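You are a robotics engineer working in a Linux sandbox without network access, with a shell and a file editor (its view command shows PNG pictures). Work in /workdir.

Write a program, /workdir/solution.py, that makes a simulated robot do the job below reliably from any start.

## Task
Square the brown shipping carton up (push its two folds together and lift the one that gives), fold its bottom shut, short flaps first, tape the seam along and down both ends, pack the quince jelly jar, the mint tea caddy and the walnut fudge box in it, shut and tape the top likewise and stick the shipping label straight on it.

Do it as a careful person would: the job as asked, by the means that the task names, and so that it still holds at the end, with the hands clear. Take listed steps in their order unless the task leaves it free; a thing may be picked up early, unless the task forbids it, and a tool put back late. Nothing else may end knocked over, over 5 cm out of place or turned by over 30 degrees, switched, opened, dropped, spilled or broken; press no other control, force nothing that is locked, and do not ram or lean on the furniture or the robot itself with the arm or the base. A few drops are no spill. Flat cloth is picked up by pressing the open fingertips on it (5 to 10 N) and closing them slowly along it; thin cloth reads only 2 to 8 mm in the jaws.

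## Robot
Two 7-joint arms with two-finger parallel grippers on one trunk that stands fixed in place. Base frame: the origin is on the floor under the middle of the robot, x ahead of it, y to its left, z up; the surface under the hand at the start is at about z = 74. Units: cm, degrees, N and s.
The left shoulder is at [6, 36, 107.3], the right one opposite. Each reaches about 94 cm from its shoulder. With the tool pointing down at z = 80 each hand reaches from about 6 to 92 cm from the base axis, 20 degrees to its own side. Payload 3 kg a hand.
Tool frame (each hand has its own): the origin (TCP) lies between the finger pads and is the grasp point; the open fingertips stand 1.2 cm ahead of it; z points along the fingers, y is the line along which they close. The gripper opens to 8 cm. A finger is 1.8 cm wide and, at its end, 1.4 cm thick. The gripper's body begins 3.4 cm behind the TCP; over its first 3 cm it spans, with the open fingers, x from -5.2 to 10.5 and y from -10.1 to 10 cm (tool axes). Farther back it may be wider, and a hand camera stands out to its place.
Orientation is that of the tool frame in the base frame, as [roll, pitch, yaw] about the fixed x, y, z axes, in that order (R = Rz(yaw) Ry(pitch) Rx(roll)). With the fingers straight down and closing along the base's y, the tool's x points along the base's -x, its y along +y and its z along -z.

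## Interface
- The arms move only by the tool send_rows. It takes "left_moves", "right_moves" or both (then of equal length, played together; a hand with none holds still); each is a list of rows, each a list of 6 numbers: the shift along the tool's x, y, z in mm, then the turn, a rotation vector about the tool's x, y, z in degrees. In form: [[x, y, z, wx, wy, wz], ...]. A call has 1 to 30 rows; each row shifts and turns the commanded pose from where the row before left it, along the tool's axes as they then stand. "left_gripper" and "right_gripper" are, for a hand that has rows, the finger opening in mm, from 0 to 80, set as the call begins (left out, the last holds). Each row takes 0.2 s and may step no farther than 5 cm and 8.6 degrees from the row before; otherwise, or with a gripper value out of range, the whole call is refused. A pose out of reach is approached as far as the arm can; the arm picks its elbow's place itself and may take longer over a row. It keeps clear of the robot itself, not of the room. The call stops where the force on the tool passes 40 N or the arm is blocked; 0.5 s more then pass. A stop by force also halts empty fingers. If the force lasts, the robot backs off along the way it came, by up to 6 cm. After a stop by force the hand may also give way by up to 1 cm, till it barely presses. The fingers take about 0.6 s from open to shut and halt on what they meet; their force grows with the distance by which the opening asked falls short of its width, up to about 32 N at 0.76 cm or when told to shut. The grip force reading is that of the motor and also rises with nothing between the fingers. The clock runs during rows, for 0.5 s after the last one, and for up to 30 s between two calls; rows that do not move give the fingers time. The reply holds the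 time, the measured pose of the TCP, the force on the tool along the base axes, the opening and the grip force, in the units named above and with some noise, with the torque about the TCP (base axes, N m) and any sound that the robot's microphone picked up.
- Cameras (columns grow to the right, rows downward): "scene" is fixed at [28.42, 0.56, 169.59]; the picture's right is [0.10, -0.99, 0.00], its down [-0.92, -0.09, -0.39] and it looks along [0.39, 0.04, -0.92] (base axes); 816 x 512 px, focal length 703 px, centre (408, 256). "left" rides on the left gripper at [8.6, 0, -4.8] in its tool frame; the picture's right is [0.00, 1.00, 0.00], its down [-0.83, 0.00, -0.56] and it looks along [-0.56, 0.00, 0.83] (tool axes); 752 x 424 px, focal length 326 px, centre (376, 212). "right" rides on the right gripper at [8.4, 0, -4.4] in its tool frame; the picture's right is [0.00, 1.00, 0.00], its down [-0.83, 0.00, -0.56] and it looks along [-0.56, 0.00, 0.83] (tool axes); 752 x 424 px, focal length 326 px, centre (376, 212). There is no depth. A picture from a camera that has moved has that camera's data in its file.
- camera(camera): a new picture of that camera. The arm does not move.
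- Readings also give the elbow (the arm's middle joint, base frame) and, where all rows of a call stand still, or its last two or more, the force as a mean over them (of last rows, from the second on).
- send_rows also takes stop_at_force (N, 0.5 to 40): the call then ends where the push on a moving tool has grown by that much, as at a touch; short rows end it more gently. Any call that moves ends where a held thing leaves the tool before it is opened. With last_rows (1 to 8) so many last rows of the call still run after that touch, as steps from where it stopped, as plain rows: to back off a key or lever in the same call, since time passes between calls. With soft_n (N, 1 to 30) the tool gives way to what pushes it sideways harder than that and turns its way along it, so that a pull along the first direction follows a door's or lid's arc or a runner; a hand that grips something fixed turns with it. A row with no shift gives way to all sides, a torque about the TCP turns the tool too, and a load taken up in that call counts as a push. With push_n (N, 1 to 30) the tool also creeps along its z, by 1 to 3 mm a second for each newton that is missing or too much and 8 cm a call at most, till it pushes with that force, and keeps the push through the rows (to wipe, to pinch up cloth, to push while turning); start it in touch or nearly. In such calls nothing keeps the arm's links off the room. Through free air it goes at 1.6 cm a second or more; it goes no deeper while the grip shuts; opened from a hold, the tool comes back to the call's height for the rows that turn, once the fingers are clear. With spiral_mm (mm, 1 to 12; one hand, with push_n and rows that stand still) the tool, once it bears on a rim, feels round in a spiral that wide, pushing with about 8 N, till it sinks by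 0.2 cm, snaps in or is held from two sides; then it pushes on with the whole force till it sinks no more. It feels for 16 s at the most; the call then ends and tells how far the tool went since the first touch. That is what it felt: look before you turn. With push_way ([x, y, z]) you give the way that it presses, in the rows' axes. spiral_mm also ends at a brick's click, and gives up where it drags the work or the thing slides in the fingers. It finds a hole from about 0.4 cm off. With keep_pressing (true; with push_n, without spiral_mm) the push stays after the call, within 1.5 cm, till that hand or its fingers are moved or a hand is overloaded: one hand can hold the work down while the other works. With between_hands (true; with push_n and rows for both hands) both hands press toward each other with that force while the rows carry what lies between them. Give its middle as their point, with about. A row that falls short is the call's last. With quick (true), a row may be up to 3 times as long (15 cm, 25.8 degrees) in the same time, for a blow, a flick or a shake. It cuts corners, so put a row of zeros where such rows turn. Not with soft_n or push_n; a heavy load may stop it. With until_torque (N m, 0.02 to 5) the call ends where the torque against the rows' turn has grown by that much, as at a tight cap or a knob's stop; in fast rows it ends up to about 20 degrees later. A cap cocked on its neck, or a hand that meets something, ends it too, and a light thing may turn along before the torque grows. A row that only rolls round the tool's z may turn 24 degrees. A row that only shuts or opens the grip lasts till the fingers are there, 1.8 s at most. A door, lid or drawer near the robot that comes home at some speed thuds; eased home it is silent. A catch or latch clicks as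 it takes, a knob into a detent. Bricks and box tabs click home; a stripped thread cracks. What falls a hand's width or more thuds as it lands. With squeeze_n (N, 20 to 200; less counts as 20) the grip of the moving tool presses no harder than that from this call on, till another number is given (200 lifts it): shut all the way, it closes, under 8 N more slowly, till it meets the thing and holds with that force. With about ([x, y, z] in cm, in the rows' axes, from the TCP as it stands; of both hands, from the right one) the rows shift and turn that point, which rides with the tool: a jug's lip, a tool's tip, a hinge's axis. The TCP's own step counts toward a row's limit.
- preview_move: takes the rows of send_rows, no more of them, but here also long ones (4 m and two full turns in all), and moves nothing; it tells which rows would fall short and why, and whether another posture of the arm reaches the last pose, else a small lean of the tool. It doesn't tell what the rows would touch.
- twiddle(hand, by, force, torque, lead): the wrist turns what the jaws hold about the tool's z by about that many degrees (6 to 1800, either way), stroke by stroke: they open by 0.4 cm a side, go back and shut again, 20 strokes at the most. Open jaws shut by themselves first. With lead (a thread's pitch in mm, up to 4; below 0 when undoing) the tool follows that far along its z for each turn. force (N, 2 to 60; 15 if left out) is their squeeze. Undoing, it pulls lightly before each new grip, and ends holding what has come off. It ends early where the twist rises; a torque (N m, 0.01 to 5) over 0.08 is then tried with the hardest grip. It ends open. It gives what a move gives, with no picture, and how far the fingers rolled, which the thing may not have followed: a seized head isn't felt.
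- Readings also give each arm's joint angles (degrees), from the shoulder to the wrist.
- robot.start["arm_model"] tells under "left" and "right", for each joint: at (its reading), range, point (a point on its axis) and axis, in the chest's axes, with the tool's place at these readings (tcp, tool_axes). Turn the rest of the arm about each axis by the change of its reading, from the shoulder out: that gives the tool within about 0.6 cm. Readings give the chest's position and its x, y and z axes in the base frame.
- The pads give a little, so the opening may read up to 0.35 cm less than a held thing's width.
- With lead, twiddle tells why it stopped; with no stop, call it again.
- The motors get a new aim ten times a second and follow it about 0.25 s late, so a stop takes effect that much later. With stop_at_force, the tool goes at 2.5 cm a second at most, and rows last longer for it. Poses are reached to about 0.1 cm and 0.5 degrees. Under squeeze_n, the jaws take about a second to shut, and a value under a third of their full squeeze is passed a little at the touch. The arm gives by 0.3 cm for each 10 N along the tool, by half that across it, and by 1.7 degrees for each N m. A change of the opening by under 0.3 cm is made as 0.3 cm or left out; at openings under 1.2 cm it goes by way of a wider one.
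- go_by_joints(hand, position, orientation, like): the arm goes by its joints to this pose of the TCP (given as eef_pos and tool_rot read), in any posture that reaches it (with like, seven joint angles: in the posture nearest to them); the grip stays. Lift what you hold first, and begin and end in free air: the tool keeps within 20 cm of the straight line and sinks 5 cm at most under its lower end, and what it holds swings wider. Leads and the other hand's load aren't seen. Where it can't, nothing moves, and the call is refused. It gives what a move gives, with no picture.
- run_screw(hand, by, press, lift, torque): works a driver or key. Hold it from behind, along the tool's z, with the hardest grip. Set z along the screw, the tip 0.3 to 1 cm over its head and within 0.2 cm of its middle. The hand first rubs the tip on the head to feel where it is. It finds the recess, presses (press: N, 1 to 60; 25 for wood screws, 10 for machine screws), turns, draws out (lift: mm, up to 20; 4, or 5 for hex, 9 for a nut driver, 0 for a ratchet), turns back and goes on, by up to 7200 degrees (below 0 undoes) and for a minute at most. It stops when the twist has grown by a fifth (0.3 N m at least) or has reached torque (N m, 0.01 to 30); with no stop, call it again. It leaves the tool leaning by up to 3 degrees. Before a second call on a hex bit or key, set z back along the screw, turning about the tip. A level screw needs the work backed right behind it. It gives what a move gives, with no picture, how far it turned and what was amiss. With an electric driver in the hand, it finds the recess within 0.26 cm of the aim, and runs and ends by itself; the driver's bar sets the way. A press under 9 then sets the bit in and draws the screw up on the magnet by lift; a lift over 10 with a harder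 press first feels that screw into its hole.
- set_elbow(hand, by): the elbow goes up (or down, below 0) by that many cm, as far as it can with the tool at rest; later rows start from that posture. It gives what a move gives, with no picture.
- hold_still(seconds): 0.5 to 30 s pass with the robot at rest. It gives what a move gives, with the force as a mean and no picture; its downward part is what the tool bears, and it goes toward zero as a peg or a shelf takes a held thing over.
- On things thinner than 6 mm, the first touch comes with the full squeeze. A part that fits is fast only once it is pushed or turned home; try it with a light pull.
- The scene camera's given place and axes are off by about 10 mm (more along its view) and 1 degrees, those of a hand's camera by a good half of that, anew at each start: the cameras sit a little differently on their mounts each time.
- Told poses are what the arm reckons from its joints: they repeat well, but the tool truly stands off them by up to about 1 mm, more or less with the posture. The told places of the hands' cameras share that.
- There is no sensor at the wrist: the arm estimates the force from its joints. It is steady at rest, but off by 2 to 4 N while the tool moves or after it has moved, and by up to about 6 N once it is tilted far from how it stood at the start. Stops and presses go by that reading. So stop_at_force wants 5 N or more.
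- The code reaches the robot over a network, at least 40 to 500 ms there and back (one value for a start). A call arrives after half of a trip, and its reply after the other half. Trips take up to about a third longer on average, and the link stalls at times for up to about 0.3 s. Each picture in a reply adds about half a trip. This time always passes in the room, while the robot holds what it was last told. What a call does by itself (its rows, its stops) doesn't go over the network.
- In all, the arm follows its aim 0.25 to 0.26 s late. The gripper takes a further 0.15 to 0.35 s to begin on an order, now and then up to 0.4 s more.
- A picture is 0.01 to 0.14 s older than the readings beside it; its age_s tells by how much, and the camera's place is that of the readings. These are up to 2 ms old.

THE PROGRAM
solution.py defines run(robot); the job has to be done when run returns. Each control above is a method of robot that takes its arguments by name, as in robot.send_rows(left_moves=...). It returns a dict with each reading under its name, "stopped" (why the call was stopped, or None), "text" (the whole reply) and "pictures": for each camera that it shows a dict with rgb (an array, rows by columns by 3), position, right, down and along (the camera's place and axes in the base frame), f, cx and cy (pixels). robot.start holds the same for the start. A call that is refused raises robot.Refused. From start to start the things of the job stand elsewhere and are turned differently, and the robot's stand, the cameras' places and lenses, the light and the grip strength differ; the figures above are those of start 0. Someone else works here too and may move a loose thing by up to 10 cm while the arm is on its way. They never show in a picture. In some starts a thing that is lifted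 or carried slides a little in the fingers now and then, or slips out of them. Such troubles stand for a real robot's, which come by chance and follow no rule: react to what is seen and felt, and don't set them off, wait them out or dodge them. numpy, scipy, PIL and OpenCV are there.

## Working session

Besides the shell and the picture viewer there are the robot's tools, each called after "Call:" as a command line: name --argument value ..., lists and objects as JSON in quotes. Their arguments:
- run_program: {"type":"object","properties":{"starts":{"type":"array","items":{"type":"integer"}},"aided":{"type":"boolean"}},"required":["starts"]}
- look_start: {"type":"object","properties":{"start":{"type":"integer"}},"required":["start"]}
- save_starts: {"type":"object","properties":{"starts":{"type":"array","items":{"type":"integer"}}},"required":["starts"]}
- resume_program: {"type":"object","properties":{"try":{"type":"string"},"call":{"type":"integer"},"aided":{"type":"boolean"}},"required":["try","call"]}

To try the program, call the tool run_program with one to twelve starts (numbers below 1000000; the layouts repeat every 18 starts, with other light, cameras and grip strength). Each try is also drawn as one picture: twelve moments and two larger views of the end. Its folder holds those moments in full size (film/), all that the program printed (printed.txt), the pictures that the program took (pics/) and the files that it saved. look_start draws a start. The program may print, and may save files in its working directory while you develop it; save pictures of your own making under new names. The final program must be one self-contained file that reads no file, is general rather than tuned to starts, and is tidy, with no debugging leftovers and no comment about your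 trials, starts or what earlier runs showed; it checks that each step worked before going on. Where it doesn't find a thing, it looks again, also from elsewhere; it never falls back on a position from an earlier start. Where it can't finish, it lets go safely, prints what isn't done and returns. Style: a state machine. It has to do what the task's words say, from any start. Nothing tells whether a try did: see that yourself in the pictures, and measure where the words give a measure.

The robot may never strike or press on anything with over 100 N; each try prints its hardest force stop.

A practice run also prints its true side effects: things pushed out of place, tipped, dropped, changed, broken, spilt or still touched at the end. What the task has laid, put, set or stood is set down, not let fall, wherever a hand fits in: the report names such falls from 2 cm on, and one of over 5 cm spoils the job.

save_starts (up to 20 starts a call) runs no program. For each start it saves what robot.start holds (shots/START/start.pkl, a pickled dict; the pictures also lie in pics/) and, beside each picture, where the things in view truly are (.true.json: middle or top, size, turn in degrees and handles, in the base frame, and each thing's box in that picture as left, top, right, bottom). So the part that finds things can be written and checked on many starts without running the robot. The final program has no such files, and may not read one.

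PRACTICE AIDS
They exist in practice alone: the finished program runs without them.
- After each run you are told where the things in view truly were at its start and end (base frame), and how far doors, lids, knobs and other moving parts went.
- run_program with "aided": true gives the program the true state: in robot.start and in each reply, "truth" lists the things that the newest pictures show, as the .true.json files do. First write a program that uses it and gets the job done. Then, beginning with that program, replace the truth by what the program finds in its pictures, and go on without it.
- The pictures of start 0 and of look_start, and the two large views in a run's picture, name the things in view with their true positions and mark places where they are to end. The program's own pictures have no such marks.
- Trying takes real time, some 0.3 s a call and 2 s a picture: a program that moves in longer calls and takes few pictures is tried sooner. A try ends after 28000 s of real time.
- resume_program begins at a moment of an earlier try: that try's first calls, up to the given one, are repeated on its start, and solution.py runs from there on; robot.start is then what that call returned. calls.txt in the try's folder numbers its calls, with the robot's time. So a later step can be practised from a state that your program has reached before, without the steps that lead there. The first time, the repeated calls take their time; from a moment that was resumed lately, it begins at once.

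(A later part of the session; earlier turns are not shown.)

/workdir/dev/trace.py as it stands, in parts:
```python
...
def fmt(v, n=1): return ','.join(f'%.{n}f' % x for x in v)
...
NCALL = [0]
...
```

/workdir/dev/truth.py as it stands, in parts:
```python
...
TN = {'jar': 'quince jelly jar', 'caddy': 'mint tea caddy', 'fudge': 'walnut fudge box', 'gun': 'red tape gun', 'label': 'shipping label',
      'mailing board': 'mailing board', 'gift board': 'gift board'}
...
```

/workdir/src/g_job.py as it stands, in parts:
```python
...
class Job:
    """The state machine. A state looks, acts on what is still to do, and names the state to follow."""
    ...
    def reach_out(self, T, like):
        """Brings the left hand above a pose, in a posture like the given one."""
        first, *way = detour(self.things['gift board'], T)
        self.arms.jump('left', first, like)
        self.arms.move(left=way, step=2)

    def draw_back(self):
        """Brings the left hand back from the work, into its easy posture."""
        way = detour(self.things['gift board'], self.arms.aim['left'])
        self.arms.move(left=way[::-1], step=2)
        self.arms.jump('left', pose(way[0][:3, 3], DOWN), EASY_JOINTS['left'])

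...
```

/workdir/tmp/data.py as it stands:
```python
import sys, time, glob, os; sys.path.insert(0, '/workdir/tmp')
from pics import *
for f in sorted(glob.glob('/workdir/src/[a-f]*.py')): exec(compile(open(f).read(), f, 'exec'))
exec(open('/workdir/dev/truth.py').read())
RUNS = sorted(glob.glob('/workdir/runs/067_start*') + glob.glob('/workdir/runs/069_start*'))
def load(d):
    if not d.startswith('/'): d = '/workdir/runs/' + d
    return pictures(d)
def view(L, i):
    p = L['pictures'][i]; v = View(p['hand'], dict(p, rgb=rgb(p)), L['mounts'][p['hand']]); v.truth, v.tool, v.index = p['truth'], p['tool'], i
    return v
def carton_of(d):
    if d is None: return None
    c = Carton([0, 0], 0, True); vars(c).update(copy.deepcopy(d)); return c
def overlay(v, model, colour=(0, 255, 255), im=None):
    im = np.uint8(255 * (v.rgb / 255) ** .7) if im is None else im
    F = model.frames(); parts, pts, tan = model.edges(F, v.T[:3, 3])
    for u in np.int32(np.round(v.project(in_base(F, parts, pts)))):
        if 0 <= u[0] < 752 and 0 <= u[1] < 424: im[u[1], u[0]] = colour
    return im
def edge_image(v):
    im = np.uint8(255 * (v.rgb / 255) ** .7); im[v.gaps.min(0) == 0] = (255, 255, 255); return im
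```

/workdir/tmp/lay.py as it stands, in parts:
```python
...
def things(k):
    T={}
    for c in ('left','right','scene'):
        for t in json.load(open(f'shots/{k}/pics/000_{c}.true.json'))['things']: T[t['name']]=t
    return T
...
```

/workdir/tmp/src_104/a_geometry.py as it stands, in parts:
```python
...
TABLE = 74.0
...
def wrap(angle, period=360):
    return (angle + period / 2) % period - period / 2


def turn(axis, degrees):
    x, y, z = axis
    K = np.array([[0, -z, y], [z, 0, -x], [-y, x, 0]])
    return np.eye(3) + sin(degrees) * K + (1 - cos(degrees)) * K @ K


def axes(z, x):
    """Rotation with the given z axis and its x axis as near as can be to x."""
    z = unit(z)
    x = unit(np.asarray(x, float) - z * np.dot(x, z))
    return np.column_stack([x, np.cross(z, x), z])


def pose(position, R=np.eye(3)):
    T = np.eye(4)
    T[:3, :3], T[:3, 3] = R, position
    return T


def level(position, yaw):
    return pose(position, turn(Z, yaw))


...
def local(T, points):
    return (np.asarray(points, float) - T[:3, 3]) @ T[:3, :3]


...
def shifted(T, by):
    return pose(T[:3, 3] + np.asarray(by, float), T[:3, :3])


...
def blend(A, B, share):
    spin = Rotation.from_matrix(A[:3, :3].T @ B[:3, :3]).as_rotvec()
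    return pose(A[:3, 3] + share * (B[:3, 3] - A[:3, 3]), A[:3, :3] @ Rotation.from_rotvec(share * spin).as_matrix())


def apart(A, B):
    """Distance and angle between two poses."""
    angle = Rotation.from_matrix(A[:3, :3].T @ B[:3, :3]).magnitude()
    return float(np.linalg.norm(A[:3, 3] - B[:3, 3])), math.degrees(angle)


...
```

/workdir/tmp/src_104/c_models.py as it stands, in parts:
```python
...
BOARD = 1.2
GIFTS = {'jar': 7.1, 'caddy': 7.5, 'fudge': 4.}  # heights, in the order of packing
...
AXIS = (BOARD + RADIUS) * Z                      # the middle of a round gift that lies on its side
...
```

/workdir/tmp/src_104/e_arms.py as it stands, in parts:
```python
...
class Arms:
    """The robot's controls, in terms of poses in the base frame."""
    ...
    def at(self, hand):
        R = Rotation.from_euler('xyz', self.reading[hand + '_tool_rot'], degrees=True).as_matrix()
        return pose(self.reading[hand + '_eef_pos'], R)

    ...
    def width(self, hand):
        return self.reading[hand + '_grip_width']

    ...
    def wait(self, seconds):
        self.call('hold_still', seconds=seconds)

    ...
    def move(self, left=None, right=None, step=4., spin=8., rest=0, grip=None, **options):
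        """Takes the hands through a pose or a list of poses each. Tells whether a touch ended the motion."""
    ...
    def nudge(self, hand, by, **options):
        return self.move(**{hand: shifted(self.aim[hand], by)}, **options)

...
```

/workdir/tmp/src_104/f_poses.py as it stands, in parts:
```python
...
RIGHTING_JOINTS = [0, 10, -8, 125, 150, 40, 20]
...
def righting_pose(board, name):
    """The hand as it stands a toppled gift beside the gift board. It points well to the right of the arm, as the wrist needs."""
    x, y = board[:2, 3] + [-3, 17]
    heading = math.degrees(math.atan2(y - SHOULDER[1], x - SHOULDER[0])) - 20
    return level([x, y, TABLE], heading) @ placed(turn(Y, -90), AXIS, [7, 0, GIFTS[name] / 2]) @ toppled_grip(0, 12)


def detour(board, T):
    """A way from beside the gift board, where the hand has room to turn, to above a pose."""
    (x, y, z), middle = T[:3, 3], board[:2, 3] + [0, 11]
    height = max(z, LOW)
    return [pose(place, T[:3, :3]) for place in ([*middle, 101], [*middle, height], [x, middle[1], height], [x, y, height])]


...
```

Call:
resume_program --try "104_start91" --call 221 --aided true

```text
start 91: the program ran to its end; ended at 1030 s after 221 calls; force stops 0; side effects: none; picture: runs/107_start91/film.png
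truly, at the start (base frame, cm): brown shipping carton middle [69.2, 1.5, 74.2], turned -90.0 degrees; quince jelly jar middle [58.8, 23.1, 78.7], turned -93.0 degrees; brown shipping carton inside top [64.7, 1.5, 81.8], turned -90.0 degrees; mint tea caddy middle [68.3, 22.7, 78.9], turned -93.0 degrees; walnut fudge box middle [77.8, 22.2, 77.2], turned -93.0 degrees; shipping label middle [79.1, -33.8, 82.7], turned -95.0 degrees; brown shipping carton back bottom flap middle [60.3, -13.5, 75.1], turned to 0.0 degrees (shut 90.0, open 0.0); brown shipping carton back wall middle [69.2, -13.5, 75.1], turned to 178.0 degrees (shut 90.0, open 0.0); gift board middle [68.3, 22.7, 74.6], turned -93.0 degrees; brown shipping carton left bottom flap middle [60.7, 5.0, 74.8], turned to 0.0 degrees (shut 90.0, open 0.0); brown shipping carton front bottom flap middle [60.3, 1.5, 74.2], turned to 0.0 degrees (shut 90.0, open 0.0); brown shipping carton back top flap middle [78.1, -13.5, 75.1], turned to 0.0 degrees (shut 90.0, open 0.0); mailing board middle [71.5, -40.3, 74.6], turned -95.0 degrees; red tape gun middle [69.6, -45.3, 78.1], turned -5.0 degrees; brown shipping carton left wall middle [69.2, 5.0, 74.8], turned to 2.0 degrees (shut 90.0, open 0.0); label feeder middle [81.7, -34.0, 78.9], turned -95.0 degrees
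truly, at the end (base frame, cm): brown shipping carton middle [64.1, 1.6, 79.2], turned -7.0 degrees; quince jelly jar middle [64.0, -2.0, 77.9], turned -97.0 degrees; brown shipping carton inside top [63.2, -6.0, 74.8], turned -7.0 degrees; mint tea caddy middle [99.8, 54.6, 76.5], turned -83.0 degrees; walnut fudge box middle [78.0, 21.8, 77.2], turned -92.0 degrees; shipping label middle [79.1, -33.8, 82.7], turned -95.0 degrees; brown shipping carton back top flap middle [62.5, -17.3, 85.4], turned to -72.8 degrees (shut 90.0, open 0.0); brown shipping carton left top flap middle [52.5, -4.7, 87.7], turned to 1.2 degrees (shut 90.0, open 0.0); brown shipping carton back wall middle [63.0, -13.7, 79.2], turned to 92.6 degrees (shut 90.0, open 0.0); brown shipping carton front top flap middle [64.5, 4.8, 86.3], turned to -57.7 degrees (shut 90.0, open 0.0); red tape gun middle [69.4, -45.1, 78.1], turned -5.0 degrees; brown shipping carton right top flap middle [74.7, -7.4, 87.7], turned to 0.1 degrees (shut 90.0, open 0.0); gift board middle [68.3, 22.6, 74.6], turned -93.0 degrees; mailing board middle [71.5, -40.3, 74.6], turned -95.0 degrees; brown shipping carton left wall middle [52.5, -4.7, 79.2], turned to 87.4 degrees (shut 90.0, open 0.0)
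truly, parts that move: brown shipping carton back bottom flap turns from 90 (shut) to 0 (open) degrees: 0 at the start, -1.4 to 90.4 on the way, 90.1 at the end; brown shipping carton back wall turns from 90 (shut) to 0 (open) degrees: 178 at the start, 45 to 178 on the way, 92.6 at the end; brown shipping carton left bottom flap turns from 90 (shut) to 0 (open) degrees: 0 at the start, -1.3 to 150.7 on the way, 89.9 at the end; brown shipping carton front bottom flap turns from 90 (shut) to 0 (open) degrees: 0 at the start, -2 to 90.4 on the way, 90.2 at the end; brown shipping carton back top flap turns from 90 (shut) to 0 (open) degrees: 0 at the start, -121.6 to 1.3 on the way, -72.8 at the end; brown shipping carton left wall turns from 90 (shut) to 0 (open) degrees: 2 at the start, 2 to 135 on the way, 87.4 at the end; brown shipping carton left top flap turns from 90 (shut) to 0 (open) degrees: 0 at the start, 0 to 1.3 on the way, 1.2 at the end; brown shipping carton front top flap turns from 90 (shut) to 0 (open) degrees: 0 at the start, -119.9 to 1.2 on the way, -57.7 at the end
seek caddy 74,12,77 (8,19) tilt 89 yaw -153.0 -> pick_toppled_gift 1
? caddy pick_toppled_gift #256 Top None sh0.48 col0.77  TRUE 73.6,11.8 y117.0 t89
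? caddy pick_toppled_gift #258 Top None sh0.56 col0.84  TRUE 73.6,11.8 y117.0 t89
  grip 155 12 [0 0]
seek caddy 72,37,76 (4,43) tilt 89 yaw -175.0 -> pick_toppled_gift 1
  grip -25 12 [0 0]
! set_gift_down #313 stopped in row 10 (left hand): the held thing left the tool; the commanded pose is now the
seek caddy 90,34,77 (21,43) tilt 89 yaw -98.0 -> pick_toppled_gift 1
  grip 180 12 [0 0]
! set_gift_down #351 stopped in row 24 (left hand): the held thing left the tool; the commanded pose is now the
seek caddy 71,34,78 (2,40) tilt 0 yaw -22.0 -> pick_gift 1
! seek_gift #410 the caddy is not where it can be seen
seek caddy 100,55,76 (29,64) tilt 89 yaw -83.0 -> FAIL 1
! seek_gift #439 the caddy is not where it can be seen
seek caddy 100,55,76 (29,64) tilt 89 yaw -83.0 -> FAIL 1
Not done: packing the gifts, shutting the top, taping the top, sticking the label on. Last trouble: the caddy is not where it can be seen.
```

```bash
cd /workdir && grep -B16 'SETBACK set_gift_down' runs/107_start91/trace.txt | grep -v 'look:' | cut -c1-190; echo; sed -n '/== pick_toppled_gift 0/,/== seek_gift/p' runs/107_start91/trace.txt | grep -v 'look:' | cut -c1-170; grep -c 'left the tool' runs/104_start91/trace.txt
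```

```text
   > caddy Thi None sh0.28 col0.77  TRUE 72.4,37.0 y95.0 t89
   > caddy Top 72.1,36.7,73.4 y-87.8 sh0.66 col0.92  TRUE 72.4,37.0 y95.0 t89
== pick_toppled_gift 1 after call 301
   > caddy Top 72.3,37.1,72.8 y-87.2 sh0.84 col0.94  TRUE 72.4,37.0 y95.0 t89
   > fudge Thi 77.7,21.9,74.0 y-2.8 sh0.88 col0.99  TRUE 77.8,22.2 y177.0 t0
 #305 765s reach_out:1640 JUMP L 68.4,33.8,100.9 F0,-0,0 w7.97/0 q7,15,-2,110,-14,53,80 e34 
 #306 767s reach_out:1641  L 72.3,35.2,92.0 F2,-1,0 w7.97/0 q6,28,-3,104,-14,45,80 e34 
 #307 769s grasp_gift:1538  L 72.4,35.2,81.2 F1,-4,-0 w7.97/0 q6,39,-5,103,-15,35,83 e34 
 #308 772s grasp_gift:1539  L 72.4,35.3,76.7 F0,-0,-1 w7.97/0 q6,45,-4,101,-16,31,84 e34 
 #309 775s grasp_gift:1542  L 72.4,35.3,76.7 F-0,1,0 w5.08/18 q6,45,-4,101,-16,31,84 e34 
== set_gift_down 1 after call 309
 #310 779s draw_back:1646  L 68.3,33.8,101.0 F1,-1,-2 w5.08/18 q8,15,-3,110,-13,53,80 e34 
 #311 782s draw_back:1647 JUMP L 68.3,33.8,101.0 F2,0,2 w5.08/18 q2,16,1,106,-0,58,3 e35 
 #312 787s reach_out:1640 JUMP L 68.3,33.8,101.0 F1,-0,-2 w5.08/17 q0,8,-1,131,154,40,17 e36 
 #313 789s reach_out:1641  L 72.1,37.8,92.0 F2,-0,-2 w3.95/0 q0,24,-6,124,151,50,18 e37 thud STOP stopped in row 10 (left hand): the held thing left the tool; the commanded pose is now the m
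!! SETBACK set_gift_down stopped in row 10 (left hand): the held thing left the tool; the commanded pose is now the measured one
--
   > caddy Thi None sh0.33 col0.84  TRUE 89.8,33.7 y172.0 t89
   > caddy Top 89.2,33.7,73.4 y171.1 sh0.65 col0.45  TRUE 89.8,33.7 y172.0 t89
   > caddy Thi None sh0.36 col0.80  TRUE 89.8,33.7 y172.0 t89
   > caddy Top 89.0,33.8,73.4 y-11.1 sh0.64 col0.48  TRUE 89.8,33.7 y172.0 t89
== pick_toppled_gift 2 after call 342
   > caddy Top 89.7,33.9,72.8 y-12.6 sh0.91 col0.49  TRUE 89.8,33.7 y172.0 t89
   > fudge Thi 77.7,22.5,74.0 y-2.9 sh1.00 col0.66  TRUE 77.8,22.2 y177.0 t0
 #346 852s reach_out:1640 JUMP L 68.4,33.8,101.0 F1,-0,0 w7.95/0 q-1,11,3,117,3,40,-13 e36 
 #347 856s reach_out:1641  L 87.9,34.4,91.9 F1,-1,-0 w7.95/0 q1,55,0,59,3,54,-13 e36 
 #348 858s grasp_gift:1538  L 87.9,34.4,81.2 F1,-1,0 w7.95/0 q0,65,0,57,3,46,-14 e36 
 #349 861s grasp_gift:1539  L 87.9,34.4,76.6 F2,-2,1 w7.95/0 q0,71,1,53,3,44,-14 e36 
 #350 864s grasp_gift:1542  L 87.9,34.4,76.6 F3,-2,1 w5.05/19 q0,71,1,53,3,44,-14 e36 
== set_gift_down 2 after call 350
 #351 870s draw_back:1646  L 68.3,33.8,101.0 F1,-2,-0 w2.10/0 q0,11,1,117,3,40,-13 e36 thud STOP stopped in row 24 (left hand): the held thing left the tool; the commanded pose is now the me
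!! SETBACK set_gift_down stopped in row 24 (left hand): the held thing left the tool; the commanded pose is now the measured one

== pick_toppled_gift 0 after call 254
   > caddy Top None sh0.48 col0.77  TRUE 73.6,11.8 y117.0 t89
   > caddy Top None sh0.56 col0.84  TRUE 73.6,11.8 y117.0 t89
   > caddy Top 73.7,12.1,72.8 y-63.5 sh0.64 col0.79  TRUE 73.6,11.8 y117.0 t89
   > fudge Thi 78.0,22.3,74.0 y-3.0 sh1.00 col0.99  TRUE 77.8,22.2 y177.0 t0
 #264 678s reach_out:1640 JUMP L 68.4,33.8,101.0 F1,-1,2 w8.00/0 q-1,16,0,106,14,58,-97 e36 
 #265 682s reach_out:1641  L 73.0,13.8,92.0 F0,-1,0 w8.00/0 q12,35,5,92,11,50,-79 e30 
 #266 684s grasp_gift:1538  L 73.0,13.8,81.1 F0,-0,2 w8.00/0 q12,46,6,92,11,40,-81 e30 
 #267 686s grasp_gift:1539  L 72.9,13.8,76.6 F1,-1,1 w8.00/0 q12,51,6,90,11,36,-82 e29 
 #268 690s grasp_gift:1542  L 72.9,13.8,76.6 F1,-2,1 w4.88/18 q12,51,6,90,11,36,-82 e29 
== set_gift_down 0 after call 268
 #269 696s draw_back:1646  L 68.4,33.8,101.0 F2,0,-2 w4.88/19 q-4,16,4,106,13,58,-96 e37 
 #270 699s draw_back:1647 JUMP L 68.3,33.8,100.9 F1,1,-1 w4.88/19 q5,16,-3,106,1,58,1 e35 
 #271 702s reach_out:1640 JUMP L 68.4,33.7,101.0 F0,-1,-1 w4.88/18 q-5,16,5,107,12,58,-96 e37 
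 #272 705s reach_out:1641  L 72.3,39.8,92.0 F1,-0,-1 w4.88/18 q-8,30,2,99,14,53,-103 e39 
 #273 707s release_gift:1630  L 72.3,39.8,79.6 F2,-1,-0 w4.88/19 q-7,43,2,98,17,42,-107 e39 
 #274 710s release_gift:1631  L 72.4,39.9,76.6 F1,-1,0 w4.88/18 q-7,46,2,97,17,39,-107 e39 STOP stopped in row 12 (left hand): the force on the tool changed by as much as
 #275 713s release_gift:1632  L 72.4,39.9,76.6 F1,-1,0 w7.97/0 q-7,46,2,97,17,39,-107 e39 
 #276 714s release_gift:1634  L 72.2,40.8,81.6 F2,-2,-1 w7.97/0 q-8,40,2,99,16,43,-106 e39 
 #277 718s draw_back:1646  L 68.3,33.8,101.0 F1,-1,-0 w7.97/0 q-4,16,4,107,13,57,-96 e37 
 #278 722s draw_back:1647 JUMP L 68.3,33.8,101.0 F1,-2,-0 w7.97/0 q5,16,-3,106,1,57,2 e35 
== seek_gift 1 after call 281
0
```

```bash
cd /workdir && sed -n '219,226p;306,316p' runs/107_start91/calls.txt | cut -c1-140; head -5 runs/107_start91/trace.txt | cut -c1-120; cat dev/truth.py | head -40
```

```text
219 595.8 s send_rows
220 598.5 s send_rows
221 601.2 s send_rows
222 602.4 s hold_still
223 603.5 s hold_still
224 605.2 s send_rows
225 607.5 s send_rows
226 611.1 s hold_still
306 765.1 s go_by_joints
307 767.4 s send_rows
308 769.3 s send_rows
309 771.8 s send_rows
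310 775.1 s send_rows
311 779.0 s send_rows
312 781.7 s go_by_joints
313 786.7 s go_by_joints
314 789.4 s send_rows
315 791.1 s hold_still
316 793.5 s send_rows
 #1 604s _resume:1951  L 68.3,23.0,100.3 F0,1,-0 w5.12/19 q22,19,-11,104,4,58,6 e31 R 51.9,-34.0,113.0 F0,0,0 w8.00/0 q2
 #223 605s put_gift:1922  L 68.4,23.0,91.6 F-1,-0,1 w5.12/18 q18,25,-8,109,13,44,-1 e31 
 #224 608s put_gift:1923  L 68.4,22.9,91.7 F-1,-0,1 w8.00/0 q18,25,-8,109,13,44,-1 e31 
 #225 611s put_gift:1923  L 68.4,22.9,91.7 F-1,-0,1 w8.00/0 q18,25,-8,109,13,44,-1 e31 R 51.9,-34.0,113.0 F-1,1,1 w8.00/
== recover 0 after call 225


# ---- dev: truth -> models
CN = 'brown shipping carton'
TN = {'jar': 'quince jelly jar', 'caddy': 'mint tea caddy', 'fudge': 'walnut fudge box', 'gun': 'red tape gun', 'label': 'shipping label',
      'mailing board': 'mailing board', 'gift board': 'gift board'}
def merged(views):
    return {t['name']: t for v in views for t in v.truth or []}
def true_thing(name, T):
    t = T.get(TN[name])
    if not t: return None
    return level([*t['centre'][:2], TABLE], wrap(t['yaw'] + {'gun': 0, 'label': 90, 'mailing board': 90}.get(name, -90)))
def true_K(T):
    g = lambda n: T.get((CN + ' ' + n).strip())
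    al = [180 - g(n)['now'] if n[0] == 'b' else g(n)['now'] for n in ('left wall', 'right wall', 'back wall') if g(n)]
    al = float(np.mean(al)) if al else 90.
    d = np.array([-cos(al), sin(al), 0]); n = np.array([sin(al), cos(al), 0])
    W = {'front': -7.5 * d - .175 * Y, 'back': 7.5 * d + .175 * Y, 'left': 11 * X + .175 * n, 'right': -11 * X - .175 * n}
    P, Q, F = [], [], {}
    for w, p in W.items():
        t = g('' if w == 'front' else w + ' wall')
        if t: P.append(p); Q.append(t['centre'])
        for e, s in (('top', 1), ('bottom', -1)):
            t = g(f'{w} {e} flap')
            if t: P.append(p + Z * s * (5.1 if w in ('front', 'back') else 4.7)); Q.append(t['pivot']); F[w, s] = t['now']
    if len(P) < 3: return None
    P, Q = np.array(P), np.array(Q, float)
    R = Rotation.align_vectors(Q - Q.mean(0), P - P.mean(0))[0].as_matrix()
    return pose(Q.mean(0) - R @ P.mean(0), R), al, F
def true_carton(T, guess):
    k = true_K(T)
    if k is None: return None
    K, al, F = k; best = None
    for sx, sy in itertools.product((1, -1), repeat=2):
        sz = sx * sy; R = K[:3, :3] * [sx, sy, sz]; skew = al if sx * sy < 0 else 180 - al
        for lying in (False, True):
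            M = R @ turn(Z, skew - 90) @ turn(Y, 90) if lying else R
            if M[2, 2] < cos(9): continue
            c = guess.changed(place=K[:2, 3].copy(), yaw=yaw_of(M), lying=lying, skew=skew)
            for e, s in enumerate((sz, -sz)):
```

```bash
cd /workdir && cat > dev/watch.py <<'E'


# ---- dev: watches the held gift in the tool's frame
_c2 = Arms.call
def call(self, control, **a):
    try: return _c2(self, control, **a)
    finally:
        if JOB and JOB[0].held in GIFTS:
            r = self.robot.camera(camera='left'); NCALL[0] += 1
            t = {t['name']: t for t in r.get('truth') or []}.get(TN[JOB[0].held])
            print(NCALL[0], '%.0fs' % r['t'], control[:4], fmt(self.at('left')[:3, 3], 0), 'w%.2f' % self.width('left'), t and (fmt(local(self.at('left'), t['centre']), 2), t.get('tilt')))
Arms.call = call
E
python3 build.py shadow dev/watch.py --until seek_gift --resume 107_start91 309
```

```text
shadow 1936 lines
```

Call:
resume_program --try "107_start91" --call 310 --aided true

```text
start 91: the program crashed; ended at 783 s after 4 calls; force stops 0; side effects: pc tea is still touched; picture: runs/108_start91/film.png
truly, at the start (base frame, cm): brown shipping carton middle [69.2, 1.5, 74.2], turned -90.0 degrees; quince jelly jar middle [58.8, 23.1, 78.7], turned -93.0 degrees; brown shipping carton inside top [64.7, 1.5, 81.8], turned -90.0 degrees; mint tea caddy middle [68.3, 22.7, 78.9], turned -93.0 degrees; walnut fudge box middle [77.8, 22.2, 77.2], turned -93.0 degrees; shipping label middle [79.1, -33.8, 82.7], turned -95.0 degrees; brown shipping carton back bottom flap middle [60.3, -13.5, 75.1], turned to 0.0 degrees (shut 90.0, open 0.0); brown shipping carton back wall middle [69.2, -13.5, 75.1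], turned to 178.0 degrees (shut 90.0, open 0.0); gift board middle [68.3, 22.7, 74.6], turned -93.0 degrees; brown shipping carton left bottom flap middle [60.7, 5.0, 74.8], turned to 0.0 degrees (shut 90.0, open 0.0); brown shipping carton front bottom flap middle [60.3, 1.5, 74.2], turned to 0.0 degrees (shut 90.0, open 0.0); brown shipping carton back top flap middle [78.1, -13.5, 75.1], turned to 0.0 degrees (shut 90.0, open 0.0); mailing board middle [71.5, -40.3, 74.6], turned -95.0 degrees; red tape gun middle [69.6, -45.3, 78.1], turned -5.0 degrees; brown shipping carton left wall middle [69.2, 5.0, 74.8], turned to 2.0 degrees (shut 90.0, open 0.0); label feeder middle [81.7, -34.0, 78.9], turned -95.0 degrees
truly, at the end (base frame, cm): brown shipping carton middle [64.1, 1.6, 79.2], turned -7.0 degrees; quince jelly jar middle [64.0, -2.0, 77.9], turned -97.0 degrees; brown shipping carton inside top [63.2, -6.0, 74.8], turned -7.0 degrees; mint tea caddy middle [69.1, 36.1, 100.8], turned 165.0 degrees; walnut fudge box middle [77.8, 22.2, 77.2], turned -93.0 degrees; shipping label middle [79.1, -33.8, 82.7], turned -95.0 degrees; gift board middle [68.3, 22.7, 74.6], turned -93.0 degrees; brown shipping carton front top flap middle [64.5, 4.8, 86.3], turned to -57.7 degrees (shut 90.0, open 0.0); brown shipping carton back top flap middle [62.5, -17.3, 85.4], turned to -72.8 degrees (shut 90.0, open 0.0); brown shipping carton left top flap middle [52.5, -4.7, 87.7], turned to 1.2 degrees (shut 90.0, open 0.0); brown shipping carton back wall middle [63.0, -13.7, 79.2], turned to 92.6 degrees (shut 90.0, open 0.0); red tape gun middle [69.4, -45.1, 78.1], turned -5.0 degrees; brown shipping carton right top flap middle [74.7, -7.4, 87.7], turned to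 0.1 degrees (shut 90.0, open 0.0); mailing board middle [71.5, -40.3, 74.6], turned -95.0 degrees; brown shipping carton left wall middle [52.5, -4.7, 79.2], turned to 87.4 degrees (shut 90.0, open 0.0); brown shipping carton front bottom flap middle [63.7, -2.2, 74.2], turned to 90.2 degrees (shut 90.0, open 0.0)
truly, parts that move: brown shipping carton back bottom flap turns from 90 (shut) to 0 (open) degrees: 0 at the start, 0 to 90.2 on the way, 90.1 at the end; brown shipping carton back wall turns from 90 (shut) to 0 (open) degrees: 178 at the start, 92.6 to 178 on the way, 92.6 at the end; brown shipping carton left bottom flap turns from 90 (shut) to 0 (open) degrees: 0 at the start, 0 to 89.9 on the way, 89.9 at the end; brown shipping carton front bottom flap turns from 90 (shut) to 0 (open) degrees: 0 at the start, 0 to 90.2 on the way, 90.2 at the end; brown shipping carton back top flap turns from 90 (shut) to 0 (open) degrees: 0 at the start, -72.9 to 0 on the way, -72.8 at the end; brown shipping carton left wall turns from 90 (shut) to 0 (open) degrees: 2 at the start, 2 to 87.4 on the way, 87.4 at the end; brown shipping carton front top flap turns from 90 (shut) to 0 (open) degrees: -71.8 at the start, -71.8 to -57.7 on the way, -57.7 at the end; brown shipping carton right top flap turns from 90 (shut) to 0 (open) degrees: 0.1 at the start, 0.1 to 0.1 on the way, 0.1 at the end
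Traceback (most recent call last):
  File "solution.py", line 1744, in run
    state = getattr(job, state)()
  File "solution.py", line 1854, in g
    try: return f(self, *a)
                ~^^^^^^^^^^
  File "solution.py", line 1621, in set_gift_down
    self.draw_back()
    ~~~~~~~~~~~~~~^^
  File "solution.py", line 1646, in draw_back
    self.arms.move(left=way[::-1], step=2)
    ~~~~~~~~~~~~~~^^^^^^^^^^^^^^^^^^^^^^^^
  File "solution.py", line 763, in move
    stopped = self.call('send_rows', **{hand + '_moves': rows[hand][first:first + 30] for hand in ways}, **options)
  File "solution.py", line 1920, in call
    print(NCALL[0], '%.0fs' % r['t'], control[:4], fmt(self.at('left')[:3, 3], 0), 'w%.2f' % self.width('left'), t and (fmt(local(self.at('left'), t['centre']), 2), t.get('tilt')))
                              ~^^^^^
KeyError: 't'
```

```bash
cd /workdir && sed -i "s/r\['t'\]/self.reading['t']/" dev/watch.py && python3 build.py shadow dev/watch.py --until seek_gift --resume 107_start91 309
```

```text
shadow 1936 lines
```

Call:
resume_program --try "107_start91" --call 310 --aided true

```text
start 91: the program ran to its end; ended at 814 s after 20 calls; force stops 0; side effects: none; picture: runs/109_start91/film.png
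truly, at the start (base frame, cm): brown shipping carton middle [69.2, 1.5, 74.2], turned -90.0 degrees; quince jelly jar middle [58.8, 23.1, 78.7], turned -93.0 degrees; brown shipping carton inside top [64.7, 1.5, 81.8], turned -90.0 degrees; mint tea caddy middle [68.3, 22.7, 78.9], turned -93.0 degrees; walnut fudge box middle [77.8, 22.2, 77.2], turned -93.0 degrees; shipping label middle [79.1, -33.8, 82.7], turned -95.0 degrees; brown shipping carton back bottom flap middle [60.3, -13.5, 75.1], turned to 0.0 degrees (shut 90.0, open 0.0); brown shipping carton back wall middle [69.2, -13.5, 75.1], turned to 178.0 degrees (shut 90.0, open 0.0); gift board middle [68.3, 22.7, 74.6], turned -93.0 degrees; brown shipping carton left bottom flap middle [60.7, 5.0, 74.8], turned to 0.0 degrees (shut 90.0, open 0.0); brown shipping carton front bottom flap middle [60.3, 1.5, 74.2], turned to 0.0 degrees (shut 90.0, open 0.0); brown shipping carton back top flap middle [78.1, -13.5, 75.1], turned to 0.0 degrees (shut 90.0, open 0.0); mailing board middle [71.5, -40.3, 74.6], turned -95.0 degrees; red tape gun middle [69.6, -45.3, 78.1], turned -5.0 degrees; brown shipping carton left wall middle [69.2, 5.0, 74.8], turned to 2.0 degrees (shut 90.0, open 0.0); label feeder middle [81.7, -34.0, 78.9], turned -95.0 degrees
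truly, at the end (base frame, cm): brown shipping carton middle [64.1, 1.6, 79.2], turned -7.0 degrees; quince jelly jar middle [64.0, -2.0, 77.9], turned -97.0 degrees; brown shipping carton inside top [63.2, -6.0, 74.8], turned -7.0 degrees; mint tea caddy middle [72.3, 37.8, 77.7], turned -27.0 degrees; walnut fudge box middle [77.8, 22.2, 77.2], turned -93.0 degrees; shipping label middle [79.1, -33.8, 82.7], turned -95.0 degrees; brown shipping carton back top flap middle [62.5, -17.3, 85.4], turned to -72.8 degrees (shut 90.0, open 0.0); brown shipping carton left top flap middle [52.5, -4.7, 87.7], turned to 1.2 degrees (shut 90.0, open 0.0); brown shipping carton back wall middle [63.0, -13.7, 79.2], turned to 92.6 degrees (shut 90.0, open 0.0); brown shipping carton front top flap middle [64.5, 4.8, 86.3], turned to -57.7 degrees (shut 90.0, open 0.0); red tape gun middle [69.4, -45.1, 78.1], turned -5.0 degrees; brown shipping carton right top flap middle [74.7, -7.4, 87.7], turned to 0.1 degrees (shut 90.0, open 0.0); gift board middle [68.3, 22.7, 74.6], turned -93.0 degrees; mailing board middle [71.5, -40.3, 74.6], turned -95.0 degrees; brown shipping carton left wall middle [52.5, -4.7, 79.2], turned to 87.4 degrees (shut 90.0, open 0.0)
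truly, parts that move: brown shipping carton back bottom flap turns from 90 (shut) to 0 (open) degrees: 0 at the start, 0 to 0 on the way, 0 at the end; brown shipping carton back wall turns from 90 (shut) to 0 (open) degrees: 178 at the start, 92.6 to 178 on the way, 92.6 at the end; brown shipping carton left bottom flap turns from 90 (shut) to 0 (open) degrees: 0 at the start, 0 to 0 on the way, 0 at the end; brown shipping carton front bottom flap turns from 90 (shut) to 0 (open) degrees: 0 at the start, 0 to 90.2 on the way, 90.2 at the end; brown shipping carton back top flap turns from 90 (shut) to 0 (open) degrees: 0 at the start, -72.8 to 0 on the way, -72.8 at the end; brown shipping carton left wall turns from 90 (shut) to 0 (open) degrees: 2 at the start, 2 to 87.4 on the way, 87.4 at the end; brown shipping carton front top flap turns from 90 (shut) to 0 (open) degrees: -57.7 at the start, -57.7 to -57.7 on the way, -57.7 at the end; brown shipping carton left top flap turns from 90 (shut) to 0 (open) degrees: 1.2 at the start, 1.2 to 1.2 on the way, 1.2 at the end
312 783s send 68,34,101 w5.08 ('-2.40,0.13,0.66', 89)
314 786s go_b 68,34,101 w5.08 ('-2.42,0.10,0.73', 77)
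316 791s go_b 68,34,101 w5.08 ('-2.45,0.17,0.74', 4)
318 794s send 72,38,92 w5.08 ('-2.45,0.25,0.71', 4)
320 796s send 72,38,83 w5.08 ('-2.52,0.27,0.74', 4)
322 799s send 72,38,80 w5.05 ('-2.27,0.06,0.69', 0)
324 802s send 72,38,80 w8.00 ('-2.41,0.01,0.66', 0)
Not done: packing the gifts, shutting the top, taping the top, sticking the label on. Last trouble: None.
```

```bash
cd /workdir && python3 build.py shadow dev/watch.py --until seek_gift --resume 107_start91 350
```

```text
shadow 1936 lines
```

Call:
resume_program --try "107_start91" --call 351 --aided true

```text
start 91: the program ran to its end; ended at 897 s after 20 calls; force stops 0; side effects: none; picture: runs/110_start91/film.png
truly, at the start (base frame, cm): brown shipping carton middle [69.2, 1.5, 74.2], turned -90.0 degrees; quince jelly jar middle [58.8, 23.1, 78.7], turned -93.0 degrees; brown shipping carton inside top [64.7, 1.5, 81.8], turned -90.0 degrees; mint tea caddy middle [68.3, 22.7, 78.9], turned -93.0 degrees; walnut fudge box middle [77.8, 22.2, 77.2], turned -93.0 degrees; shipping label middle [79.1, -33.8, 82.7], turned -95.0 degrees; brown shipping carton back bottom flap middle [60.3, -13.5, 75.1], turned to 0.0 degrees (shut 90.0, open 0.0); brown shipping carton back wall middle [69.2, -13.5, 75.1], turned to 178.0 degrees (shut 90.0, open 0.0); gift board middle [68.3, 22.7, 74.6], turned -93.0 degrees; brown shipping carton left bottom flap middle [60.7, 5.0, 74.8], turned to 0.0 degrees (shut 90.0, open 0.0); brown shipping carton front bottom flap middle [60.3, 1.5, 74.2], turned to 0.0 degrees (shut 90.0, open 0.0); brown shipping carton back top flap middle [78.1, -13.5, 75.1], turned to 0.0 degrees (shut 90.0, open 0.0); mailing board middle [71.5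, -40.3, 74.6], turned -95.0 degrees; red tape gun middle [69.6, -45.3, 78.1], turned -5.0 degrees; brown shipping carton left wall middle [69.2, 5.0, 74.8], turned to 2.0 degrees (shut 90.0, open 0.0); label feeder middle [81.7, -34.0, 78.9], turned -95.0 degrees
truly, at the end (base frame, cm): brown shipping carton middle [64.1, 1.6, 79.2], turned -7.0 degrees; quince jelly jar middle [64.0, -2.0, 77.9], turned -97.0 degrees; brown shipping carton inside top [63.2, -6.0, 74.8], turned -7.0 degrees; mint tea caddy middle [64.7, 36.9, 77.7], turned 23.0 degrees; walnut fudge box middle [77.8, 22.2, 77.2], turned -93.0 degrees; shipping label middle [79.1, -33.8, 82.7], turned -95.0 degrees; brown shipping carton back top flap middle [62.5, -17.3, 85.4], turned to -72.8 degrees (shut 90.0, open 0.0); brown shipping carton left top flap middle [52.5, -4.7, 87.7], turned to 1.2 degrees (shut 90.0, open 0.0); brown shipping carton back wall middle [63.0, -13.7, 79.2], turned to 92.6 degrees (shut 90.0, open 0.0); brown shipping carton front top flap middle [64.5, 4.8, 86.3], turned to -57.7 degrees (shut 90.0, open 0.0); red tape gun middle [69.4, -45.1, 78.1], turned -5.0 degrees; brown shipping carton right top flap middle [74.7, -7.4, 87.7], turned to 0.1 degrees (shut 90.0, open 0.0); gift board middle [68.3, 22.7, 74.6], turned -93.0 degrees; mailing board middle [71.5, -40.3, 74.6], turned -95.0 degrees; brown shipping carton left wall middle [52.5, -4.7, 79.2], turned to 87.4 degrees (shut 90.0, open 0.0)
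truly, parts that move: brown shipping carton back bottom flap turns from 90 (shut) to 0 (open) degrees: 0 at the start, 0 to 90.1 on the way, 90.1 at the end; brown shipping carton back wall turns from 90 (shut) to 0 (open) degrees: 178 at the start, 92.6 to 178 on the way, 92.6 at the end; brown shipping carton left bottom flap turns from 90 (shut) to 0 (open) degrees: 0 at the start, 0 to 89.9 on the way, 89.9 at the end; brown shipping carton front bottom flap turns from 90 (shut) to 0 (open) degrees: 0 at the start, 0 to 90.2 on the way, 90.2 at the end; brown shipping carton back top flap turns from 90 (shut) to 0 (open) degrees: 0 at the start, -72.8 to 0 on the way, -72.8 at the end; brown shipping carton left wall turns from 90 (shut) to 0 (open) degrees: 2 at the start, 2 to 87.4 on the way, 87.4 at the end; brown shipping carton front top flap turns from 90 (shut) to 0 (open) degrees: -57.7 at the start, -57.7 to -57.7 on the way, -57.7 at the end; brown shipping carton left top flap turns from 90 (shut) to 0 (open) degrees: 1.2 at the start, 1.2 to 1.2 on the way, 1.2 at the end
353 873s send 68,34,101 w0.00 ('9.00,2.39,21.84', 0)
355 874s go_b 68,34,101 w0.00 ('3.72,3.18,23.30', 0)
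357 876s go_b 68,34,101 w0.00 ('9.00,2.29,21.92', 0)
359 879s send 72,40,92 w0.00 ('9.79,-4.51,12.55', 0)
361 882s send 72,40,80 w0.00 ('7.13,-4.50,0.41', 0)
363 885s send 72,40,76 w0.00 ('6.45,-4.57,-2.89', 0)
365 888s send 72,40,76 w7.95 ('6.45,-4.56,-2.91', 0)
Not done: packing the gifts, shutting the top, taping the top, sticking the label on. Last trouble: None.
```

```bash
cd /workdir && cat > dev/w2.py <<'E'

def set_gift_down(self):
    way = detour(self.things['gift board'], self.arms.aim['left'])[::-1]; A = self.arms.aim['left']
    for T in way:
        if apart(A, T)[0] < 1: continue
        for s in (.5, 1): self.arms.move(left=blend(A, T, s), step=2)
        A = T
    self.arms.wait(3)
    return None
Job.set_gift_down = set_gift_down
Job.let_go = lambda self: None
E
python3 build.py shadow dev/watch.py dev/w2.py --resume 107_start91 350
```

```text
shadow 1944 lines
```

Call:
resume_program --try "107_start91" --call 351 --aided true

```text
start 91: the program ran to its end; ended at 882 s after 16 calls; force stops 0; side effects: none; picture: runs/111_start91/film.png
truly, at the start (base frame, cm): brown shipping carton middle [69.2, 1.5, 74.2], turned -90.0 degrees; quince jelly jar middle [58.8, 23.1, 78.7], turned -93.0 degrees; brown shipping carton inside top [64.7, 1.5, 81.8], turned -90.0 degrees; mint tea caddy middle [68.3, 22.7, 78.9], turned -93.0 degrees; walnut fudge box middle [77.8, 22.2, 77.2], turned -93.0 degrees; shipping label middle [79.1, -33.8, 82.7], turned -95.0 degrees; brown shipping carton back bottom flap middle [60.3, -13.5, 75.1], turned to 0.0 degrees (shut 90.0, open 0.0); brown shipping carton back wall middle [69.2, -13.5, 75.1], turned to 178.0 degrees (shut 90.0, open 0.0); gift board middle [68.3,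 22.7, 74.6], turned -93.0 degrees; brown shipping carton left bottom flap middle [60.7, 5.0, 74.8], turned to 0.0 degrees (shut 90.0, open 0.0); brown shipping carton front bottom flap middle [60.3, 1.5, 74.2], turned to 0.0 degrees (shut 90.0, open 0.0); brown shipping carton back top flap middle [78.1, -13.5, 75.1], turned to 0.0 degrees (shut 90.0, open 0.0); mailing board middle [71.5, -40.3, 74.6], turned -95.0 degrees; red tape gun middle [69.6, -45.3, 78.1], turned -5.0 degrees; brown shipping carton left wall middle [69.2, 5.0, 74.8], turned to 2.0 degrees (shut 90.0, open 0.0); label feeder middle [81.7, -34.0, 78.9], turned -95.0 degrees
truly, at the end (base frame, cm): brown shipping carton middle [64.1, 1.6, 79.2], turned -7.0 degrees; quince jelly jar middle [64.0, -2.0, 77.9], turned -97.0 degrees; brown shipping carton inside top [63.2, -6.0, 74.8], turned -7.0 degrees; mint tea caddy middle [64.7, 36.9, 77.7], turned 23.0 degrees; walnut fudge box middle [77.8, 22.2, 77.2], turned -93.0 degrees; shipping label middle [79.1, -33.8, 82.7], turned -95.0 degrees; gift board middle [68.3, 22.7, 74.6], turned -93.0 degrees; brown shipping carton front top flap middle [64.5, 4.8, 86.3], turned to -57.7 degrees (shut 90.0, open 0.0); brown shipping carton back top flap middle [62.5, -17.3, 85.4], turned to -72.8 degrees (shut 90.0, open 0.0); brown shipping carton left top flap middle [52.5, -4.7, 87.7], turned to 1.2 degrees (shut 90.0, open 0.0); brown shipping carton back wall middle [63.0, -13.7, 79.2], turned to 92.6 degrees (shut 90.0, open 0.0); red tape gun middle [69.4, -45.1, 78.1], turned -5.0 degrees; brown shipping carton right top flap middle [74.7, -7.4, 87.7], turned to 0.1 degrees (shut 90.0, open 0.0); mailing board middle [71.5, -40.3, 74.6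], turned -95.0 degrees; brown shipping carton left wall middle [52.5, -4.7, 79.2], turned to 87.4 degrees (shut 90.0, open 0.0)
truly, parts that move: brown shipping carton back bottom flap turns from 90 (shut) to 0 (open) degrees: 0 at the start, 0 to 0 on the way, 0 at the end; brown shipping carton back wall turns from 90 (shut) to 0 (open) degrees: 178 at the start, 92.6 to 178 on the way, 92.6 at the end; brown shipping carton left bottom flap turns from 90 (shut) to 0 (open) degrees: 0 at the start, 0 to 0 on the way, 0 at the end; brown shipping carton front bottom flap turns from 90 (shut) to 0 (open) degrees: 0 at the start, 0 to 90.2 on the way, 90.2 at the end; brown shipping carton back top flap turns from 90 (shut) to 0 (open) degrees: 0 at the start, -72.8 to 0 on the way, -72.8 at the end; brown shipping carton left wall turns from 90 (shut) to 0 (open) degrees: 2 at the start, 2 to 87.4 on the way, 87.4 at the end; brown shipping carton left top flap turns from 90 (shut) to 0 (open) degrees: 1.2 at the start, 1.2 to 1.2 on the way, 1.2 at the end; brown shipping carton front top flap turns from 90 (shut) to 0 (open) degrees: -57.7 at the start, -57.7 to -57.7 on the way, -57.7 at the end
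353 869s send 88,34,84 w0.00 None
355 870s send 88,34,92 w0.00 None
357 872s send 78,34,92 w0.00 None
359 874s send 68,34,92 w0.00 ('7.17,2.31,13.09', 0)
361 876s send 68,34,96 w0.00 ('8.07,2.34,17.48', 0)
363 877s send 68,34,101 w0.00 ('8.98,2.37,21.85', 0)
365 881s hold 68,34,101 w0.00 ('8.99,2.38,21.87', 0)
Not done: packing the gifts, shutting the top, taping the top, sticking the label on. Last trouble: None.
```

```bash
cd /workdir && cat > dev/w2.py <<'E'

def sit(self):
    r = self.arms.robot.camera(camera='left'); t = {t['name']: t for t in r.get('truth') or []}.get(TN[self.due])
    return 'w%.2f %s' % (self.arms.width('left'), t and fmt(local(self.arms.at('left'), t['centre']), 2))
def set_gift_down(self):
    board, grip = self.things['gift board'], self.gift_place; out = [sit(self)]
    try:
        for k in range(5):
            self.draw_back(); out.append(sit(self))
            self.reach_out(righting_pose(board, self.held), RIGHTING_JOINTS); out.append(sit(self))
    except Setback as e: out.append(str(e)[:70])
    print(*out, sep=' | ')
Job.set_gift_down = set_gift_down
Job.let_go = lambda self: None
E
python3 build.py shadow dev/w2.py --resume 107_start91 309
```

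```text
shadow 1935 lines
```

Call:
resume_program --try "107_start91" --call 310 --aided true

```text
start 91: the program ran to its end; ended at 781 s after 4 calls; force stops 0; side effects: none; picture: runs/112_start91/film.png
truly, at the start (base frame, cm): brown shipping carton middle [69.2, 1.5, 74.2], turned -90.0 degrees; quince jelly jar middle [58.8, 23.1, 78.7], turned -93.0 degrees; brown shipping carton inside top [64.7, 1.5, 81.8], turned -90.0 degrees; mint tea caddy middle [68.3, 22.7, 78.9], turned -93.0 degrees; walnut fudge box middle [77.8, 22.2, 77.2], turned -93.0 degrees; shipping label middle [79.1, -33.8, 82.7], turned -95.0 degrees; brown shipping carton back bottom flap middle [60.3, -13.5, 75.1], turned to 0.0 degrees (shut 90.0, open 0.0); brown shipping carton back wall middle [69.2, -13.5, 75.1], turned to 178.0 degrees (shut 90.0, open 0.0); gift board middle [68.3, 22.7, 74.6], turned -93.0 degrees; brown shipping carton left bottom flap middle [60.7, 5.0, 74.8], turned to 0.0 degrees (shut 90.0, open 0.0); brown shipping carton front bottom flap middle [60.3, 1.5, 74.2], turned to 0.0 degrees (shut 90.0, open 0.0); brown shipping carton back top flap middle [78.1, -13.5, 75.1], turned to 0.0 degrees (shut 90.0, open 0.0); mailing board middle [71.5, -40.3, 74.6], turned -95.0 degrees; red tape gun middle [69.6, -45.3, 78.1], turned -5.0 degrees; brown shipping carton left wall middle [69.2, 5.0, 74.8], turned to 2.0 degrees (shut 90.0, open 0.0); label feeder middle [81.7, -34.0, 78.9], turned -95.0 degrees
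truly, at the end (base frame, cm): brown shipping carton middle [64.1, 1.6, 79.2], turned -7.0 degrees; quince jelly jar middle [64.0, -2.0, 77.9], turned -97.0 degrees; brown shipping carton inside top [63.2, -6.0, 74.8], turned -7.0 degrees; mint tea caddy middle [73.3, 37.7, 76.5], turned 165.0 degrees; walnut fudge box middle [77.8, 22.2, 77.2], turned -93.0 degrees; shipping label middle [79.1, -33.8, 82.7], turned -95.0 degrees; gift board middle [68.3, 22.7, 74.6], turned -93.0 degrees; brown shipping carton front top flap middle [64.5, 4.8, 86.3], turned to -57.7 degrees (shut 90.0, open 0.0); brown shipping carton back top flap middle [62.5, -17.3, 85.4], turned to -72.8 degrees (shut 90.0, open 0.0); brown shipping carton left top flap middle [52.5, -4.7, 87.7], turned to 1.2 degrees (shut 90.0, open 0.0); brown shipping carton front bottom flap middle [63.7, -2.2, 74.2], turned to 90.2 degrees (shut 90.0, open 0.0); brown shipping carton back wall middle [63.0, -13.7, 79.2], turned to 92.6 degrees (shut 90.0, open 0.0); red tape gun middle [69.4, -45.1, 78.1], turned -5.0 degrees; brown shipping carton right wall middle [74.7, -7.4, 79.2], turned to 87.4 degrees (shut 90.0, open 0.0); brown shipping carton right top flap middle [74.7, -7.4, 87.7], turned to 0.1 degrees (shut 90.0, open 0.0); brown shipping carton right bottom flap middle [70.9, -7.1, 74.6], turned to 89.9 degrees (shut 90.0, open 0.0)
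truly, parts that move: brown shipping carton back bottom flap turns from 90 (shut) to 0 (open) degrees: 0 at the start, 0 to 0 on the way, 0 at the end; brown shipping carton back wall turns from 90 (shut) to 0 (open) degrees: 178 at the start, 92.6 to 178 on the way, 92.6 at the end; brown shipping carton left bottom flap turns from 90 (shut) to 0 (open) degrees: 0 at the start, 0 to 0 on the way, 0 at the end; brown shipping carton front bottom flap turns from 90 (shut) to 0 (open) degrees: 0 at the start, 0 to 90.2 on the way, 90.2 at the end; brown shipping carton back top flap turns from 90 (shut) to 0 (open) degrees: 0 at the start, -72.8 to 0 on the way, -72.8 at the end; brown shipping carton left wall turns from 90 (shut) to 0 (open) degrees: 2 at the start, 2 to 2 on the way, 2 at the end; brown shipping carton front top flap turns from 90 (shut) to 0 (open) degrees: -57.7 at the start, -57.7 to -57.7 on the way, -57.7 at the end; brown shipping carton left top flap turns from 90 (shut) to 0 (open) degrees: 1.2 at the start, 1.2 to 1.2 on the way, 1.2 at the end
w5.08 -2.39,0.15,0.70 | stopped in row 4 (left hand): the held thing left the tool; the comman
Not done: packing the gifts, shutting the top, taping the top, sticking the label on. Last trouble: None.
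```

```bash
cd /workdir && cat > dev/w2.py <<'E'

def seen(self):
    r = self.arms.robot.camera(camera='left'); return {t['name']: t for t in r.get('truth') or []}.get(TN[self.due])
def sit(self):
    t = seen(self)
    return 'w%.2f %s' % (self.arms.width('left'), t and fmt(local(self.arms.at('left'), t['centre']), 2))
def set_gift_down(self):
    arms = self.arms; arms.grip('left', 80); arms.nudge('left', 8 * Z, step=2); t = seen(self); print(t['size'], t['yaw'])
    for off, dz, yaw in TRIALS:
        arms.wait(2); t = seen(self)
        if not t: break
        a = t['yaw'] + 90; a = -87 + wrap(a + 87, 180) if t['tilt'] > 60 else None
        a = -87 + wrap(t['yaw'] + TWIST + 87, 180)
        grip = level([*t['centre'][:2], TABLE - BOARD + dz], a) @ pose(AXIS + off * X, turn(Z, yaw) @ turn(Y, 12) @ axes(-Z, X))
        out = ['off %.1f dz %.1f yaw %d (%d)' % (off, dz, yaw, a)]
        try:
            arms.move(left=shifted(grip, 6 * Z), step=2, grip=80); arms.move(left=grip, step=.5, stop_at_force=10); arms.grip('left', 0, squeeze_n=20); out.append(sit(self))
            for k in range(2):
                arms.move(left=[shifted(grip, d) for d in [(0, 0, 2), (0, 6, 2), (0, 6, 4), (-6, 6, 2), (0, 0, 4), (0, 0, 2)] * 2], step=2)
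            out.append(sit(self)); arms.move(left=grip, step=.4, stop_at_force=8)
        except Setback as e: out.append(str(e)[:60])
        print(*out, sep=' | '); arms.grip('left', 80); arms.nudge('left', 8 * Z, step=2)
TWIST = -90
TRIALS = [(off, dz, yaw) for _ in range(2) for off, dz, yaw in ((2.4, 0, 0), (1.8, 0, 0), (1., 0, 0), (0, 0, 0), (1.8, -.6, 0), (1.8, 0, -25), (-2, 0, 0))]
Job.set_gift_down = set_gift_down
Job.let_go = lambda self: None
E
python3 build.py shadow dev/w2.py --resume 107_start91 309
```

```text
shadow 1947 lines
```

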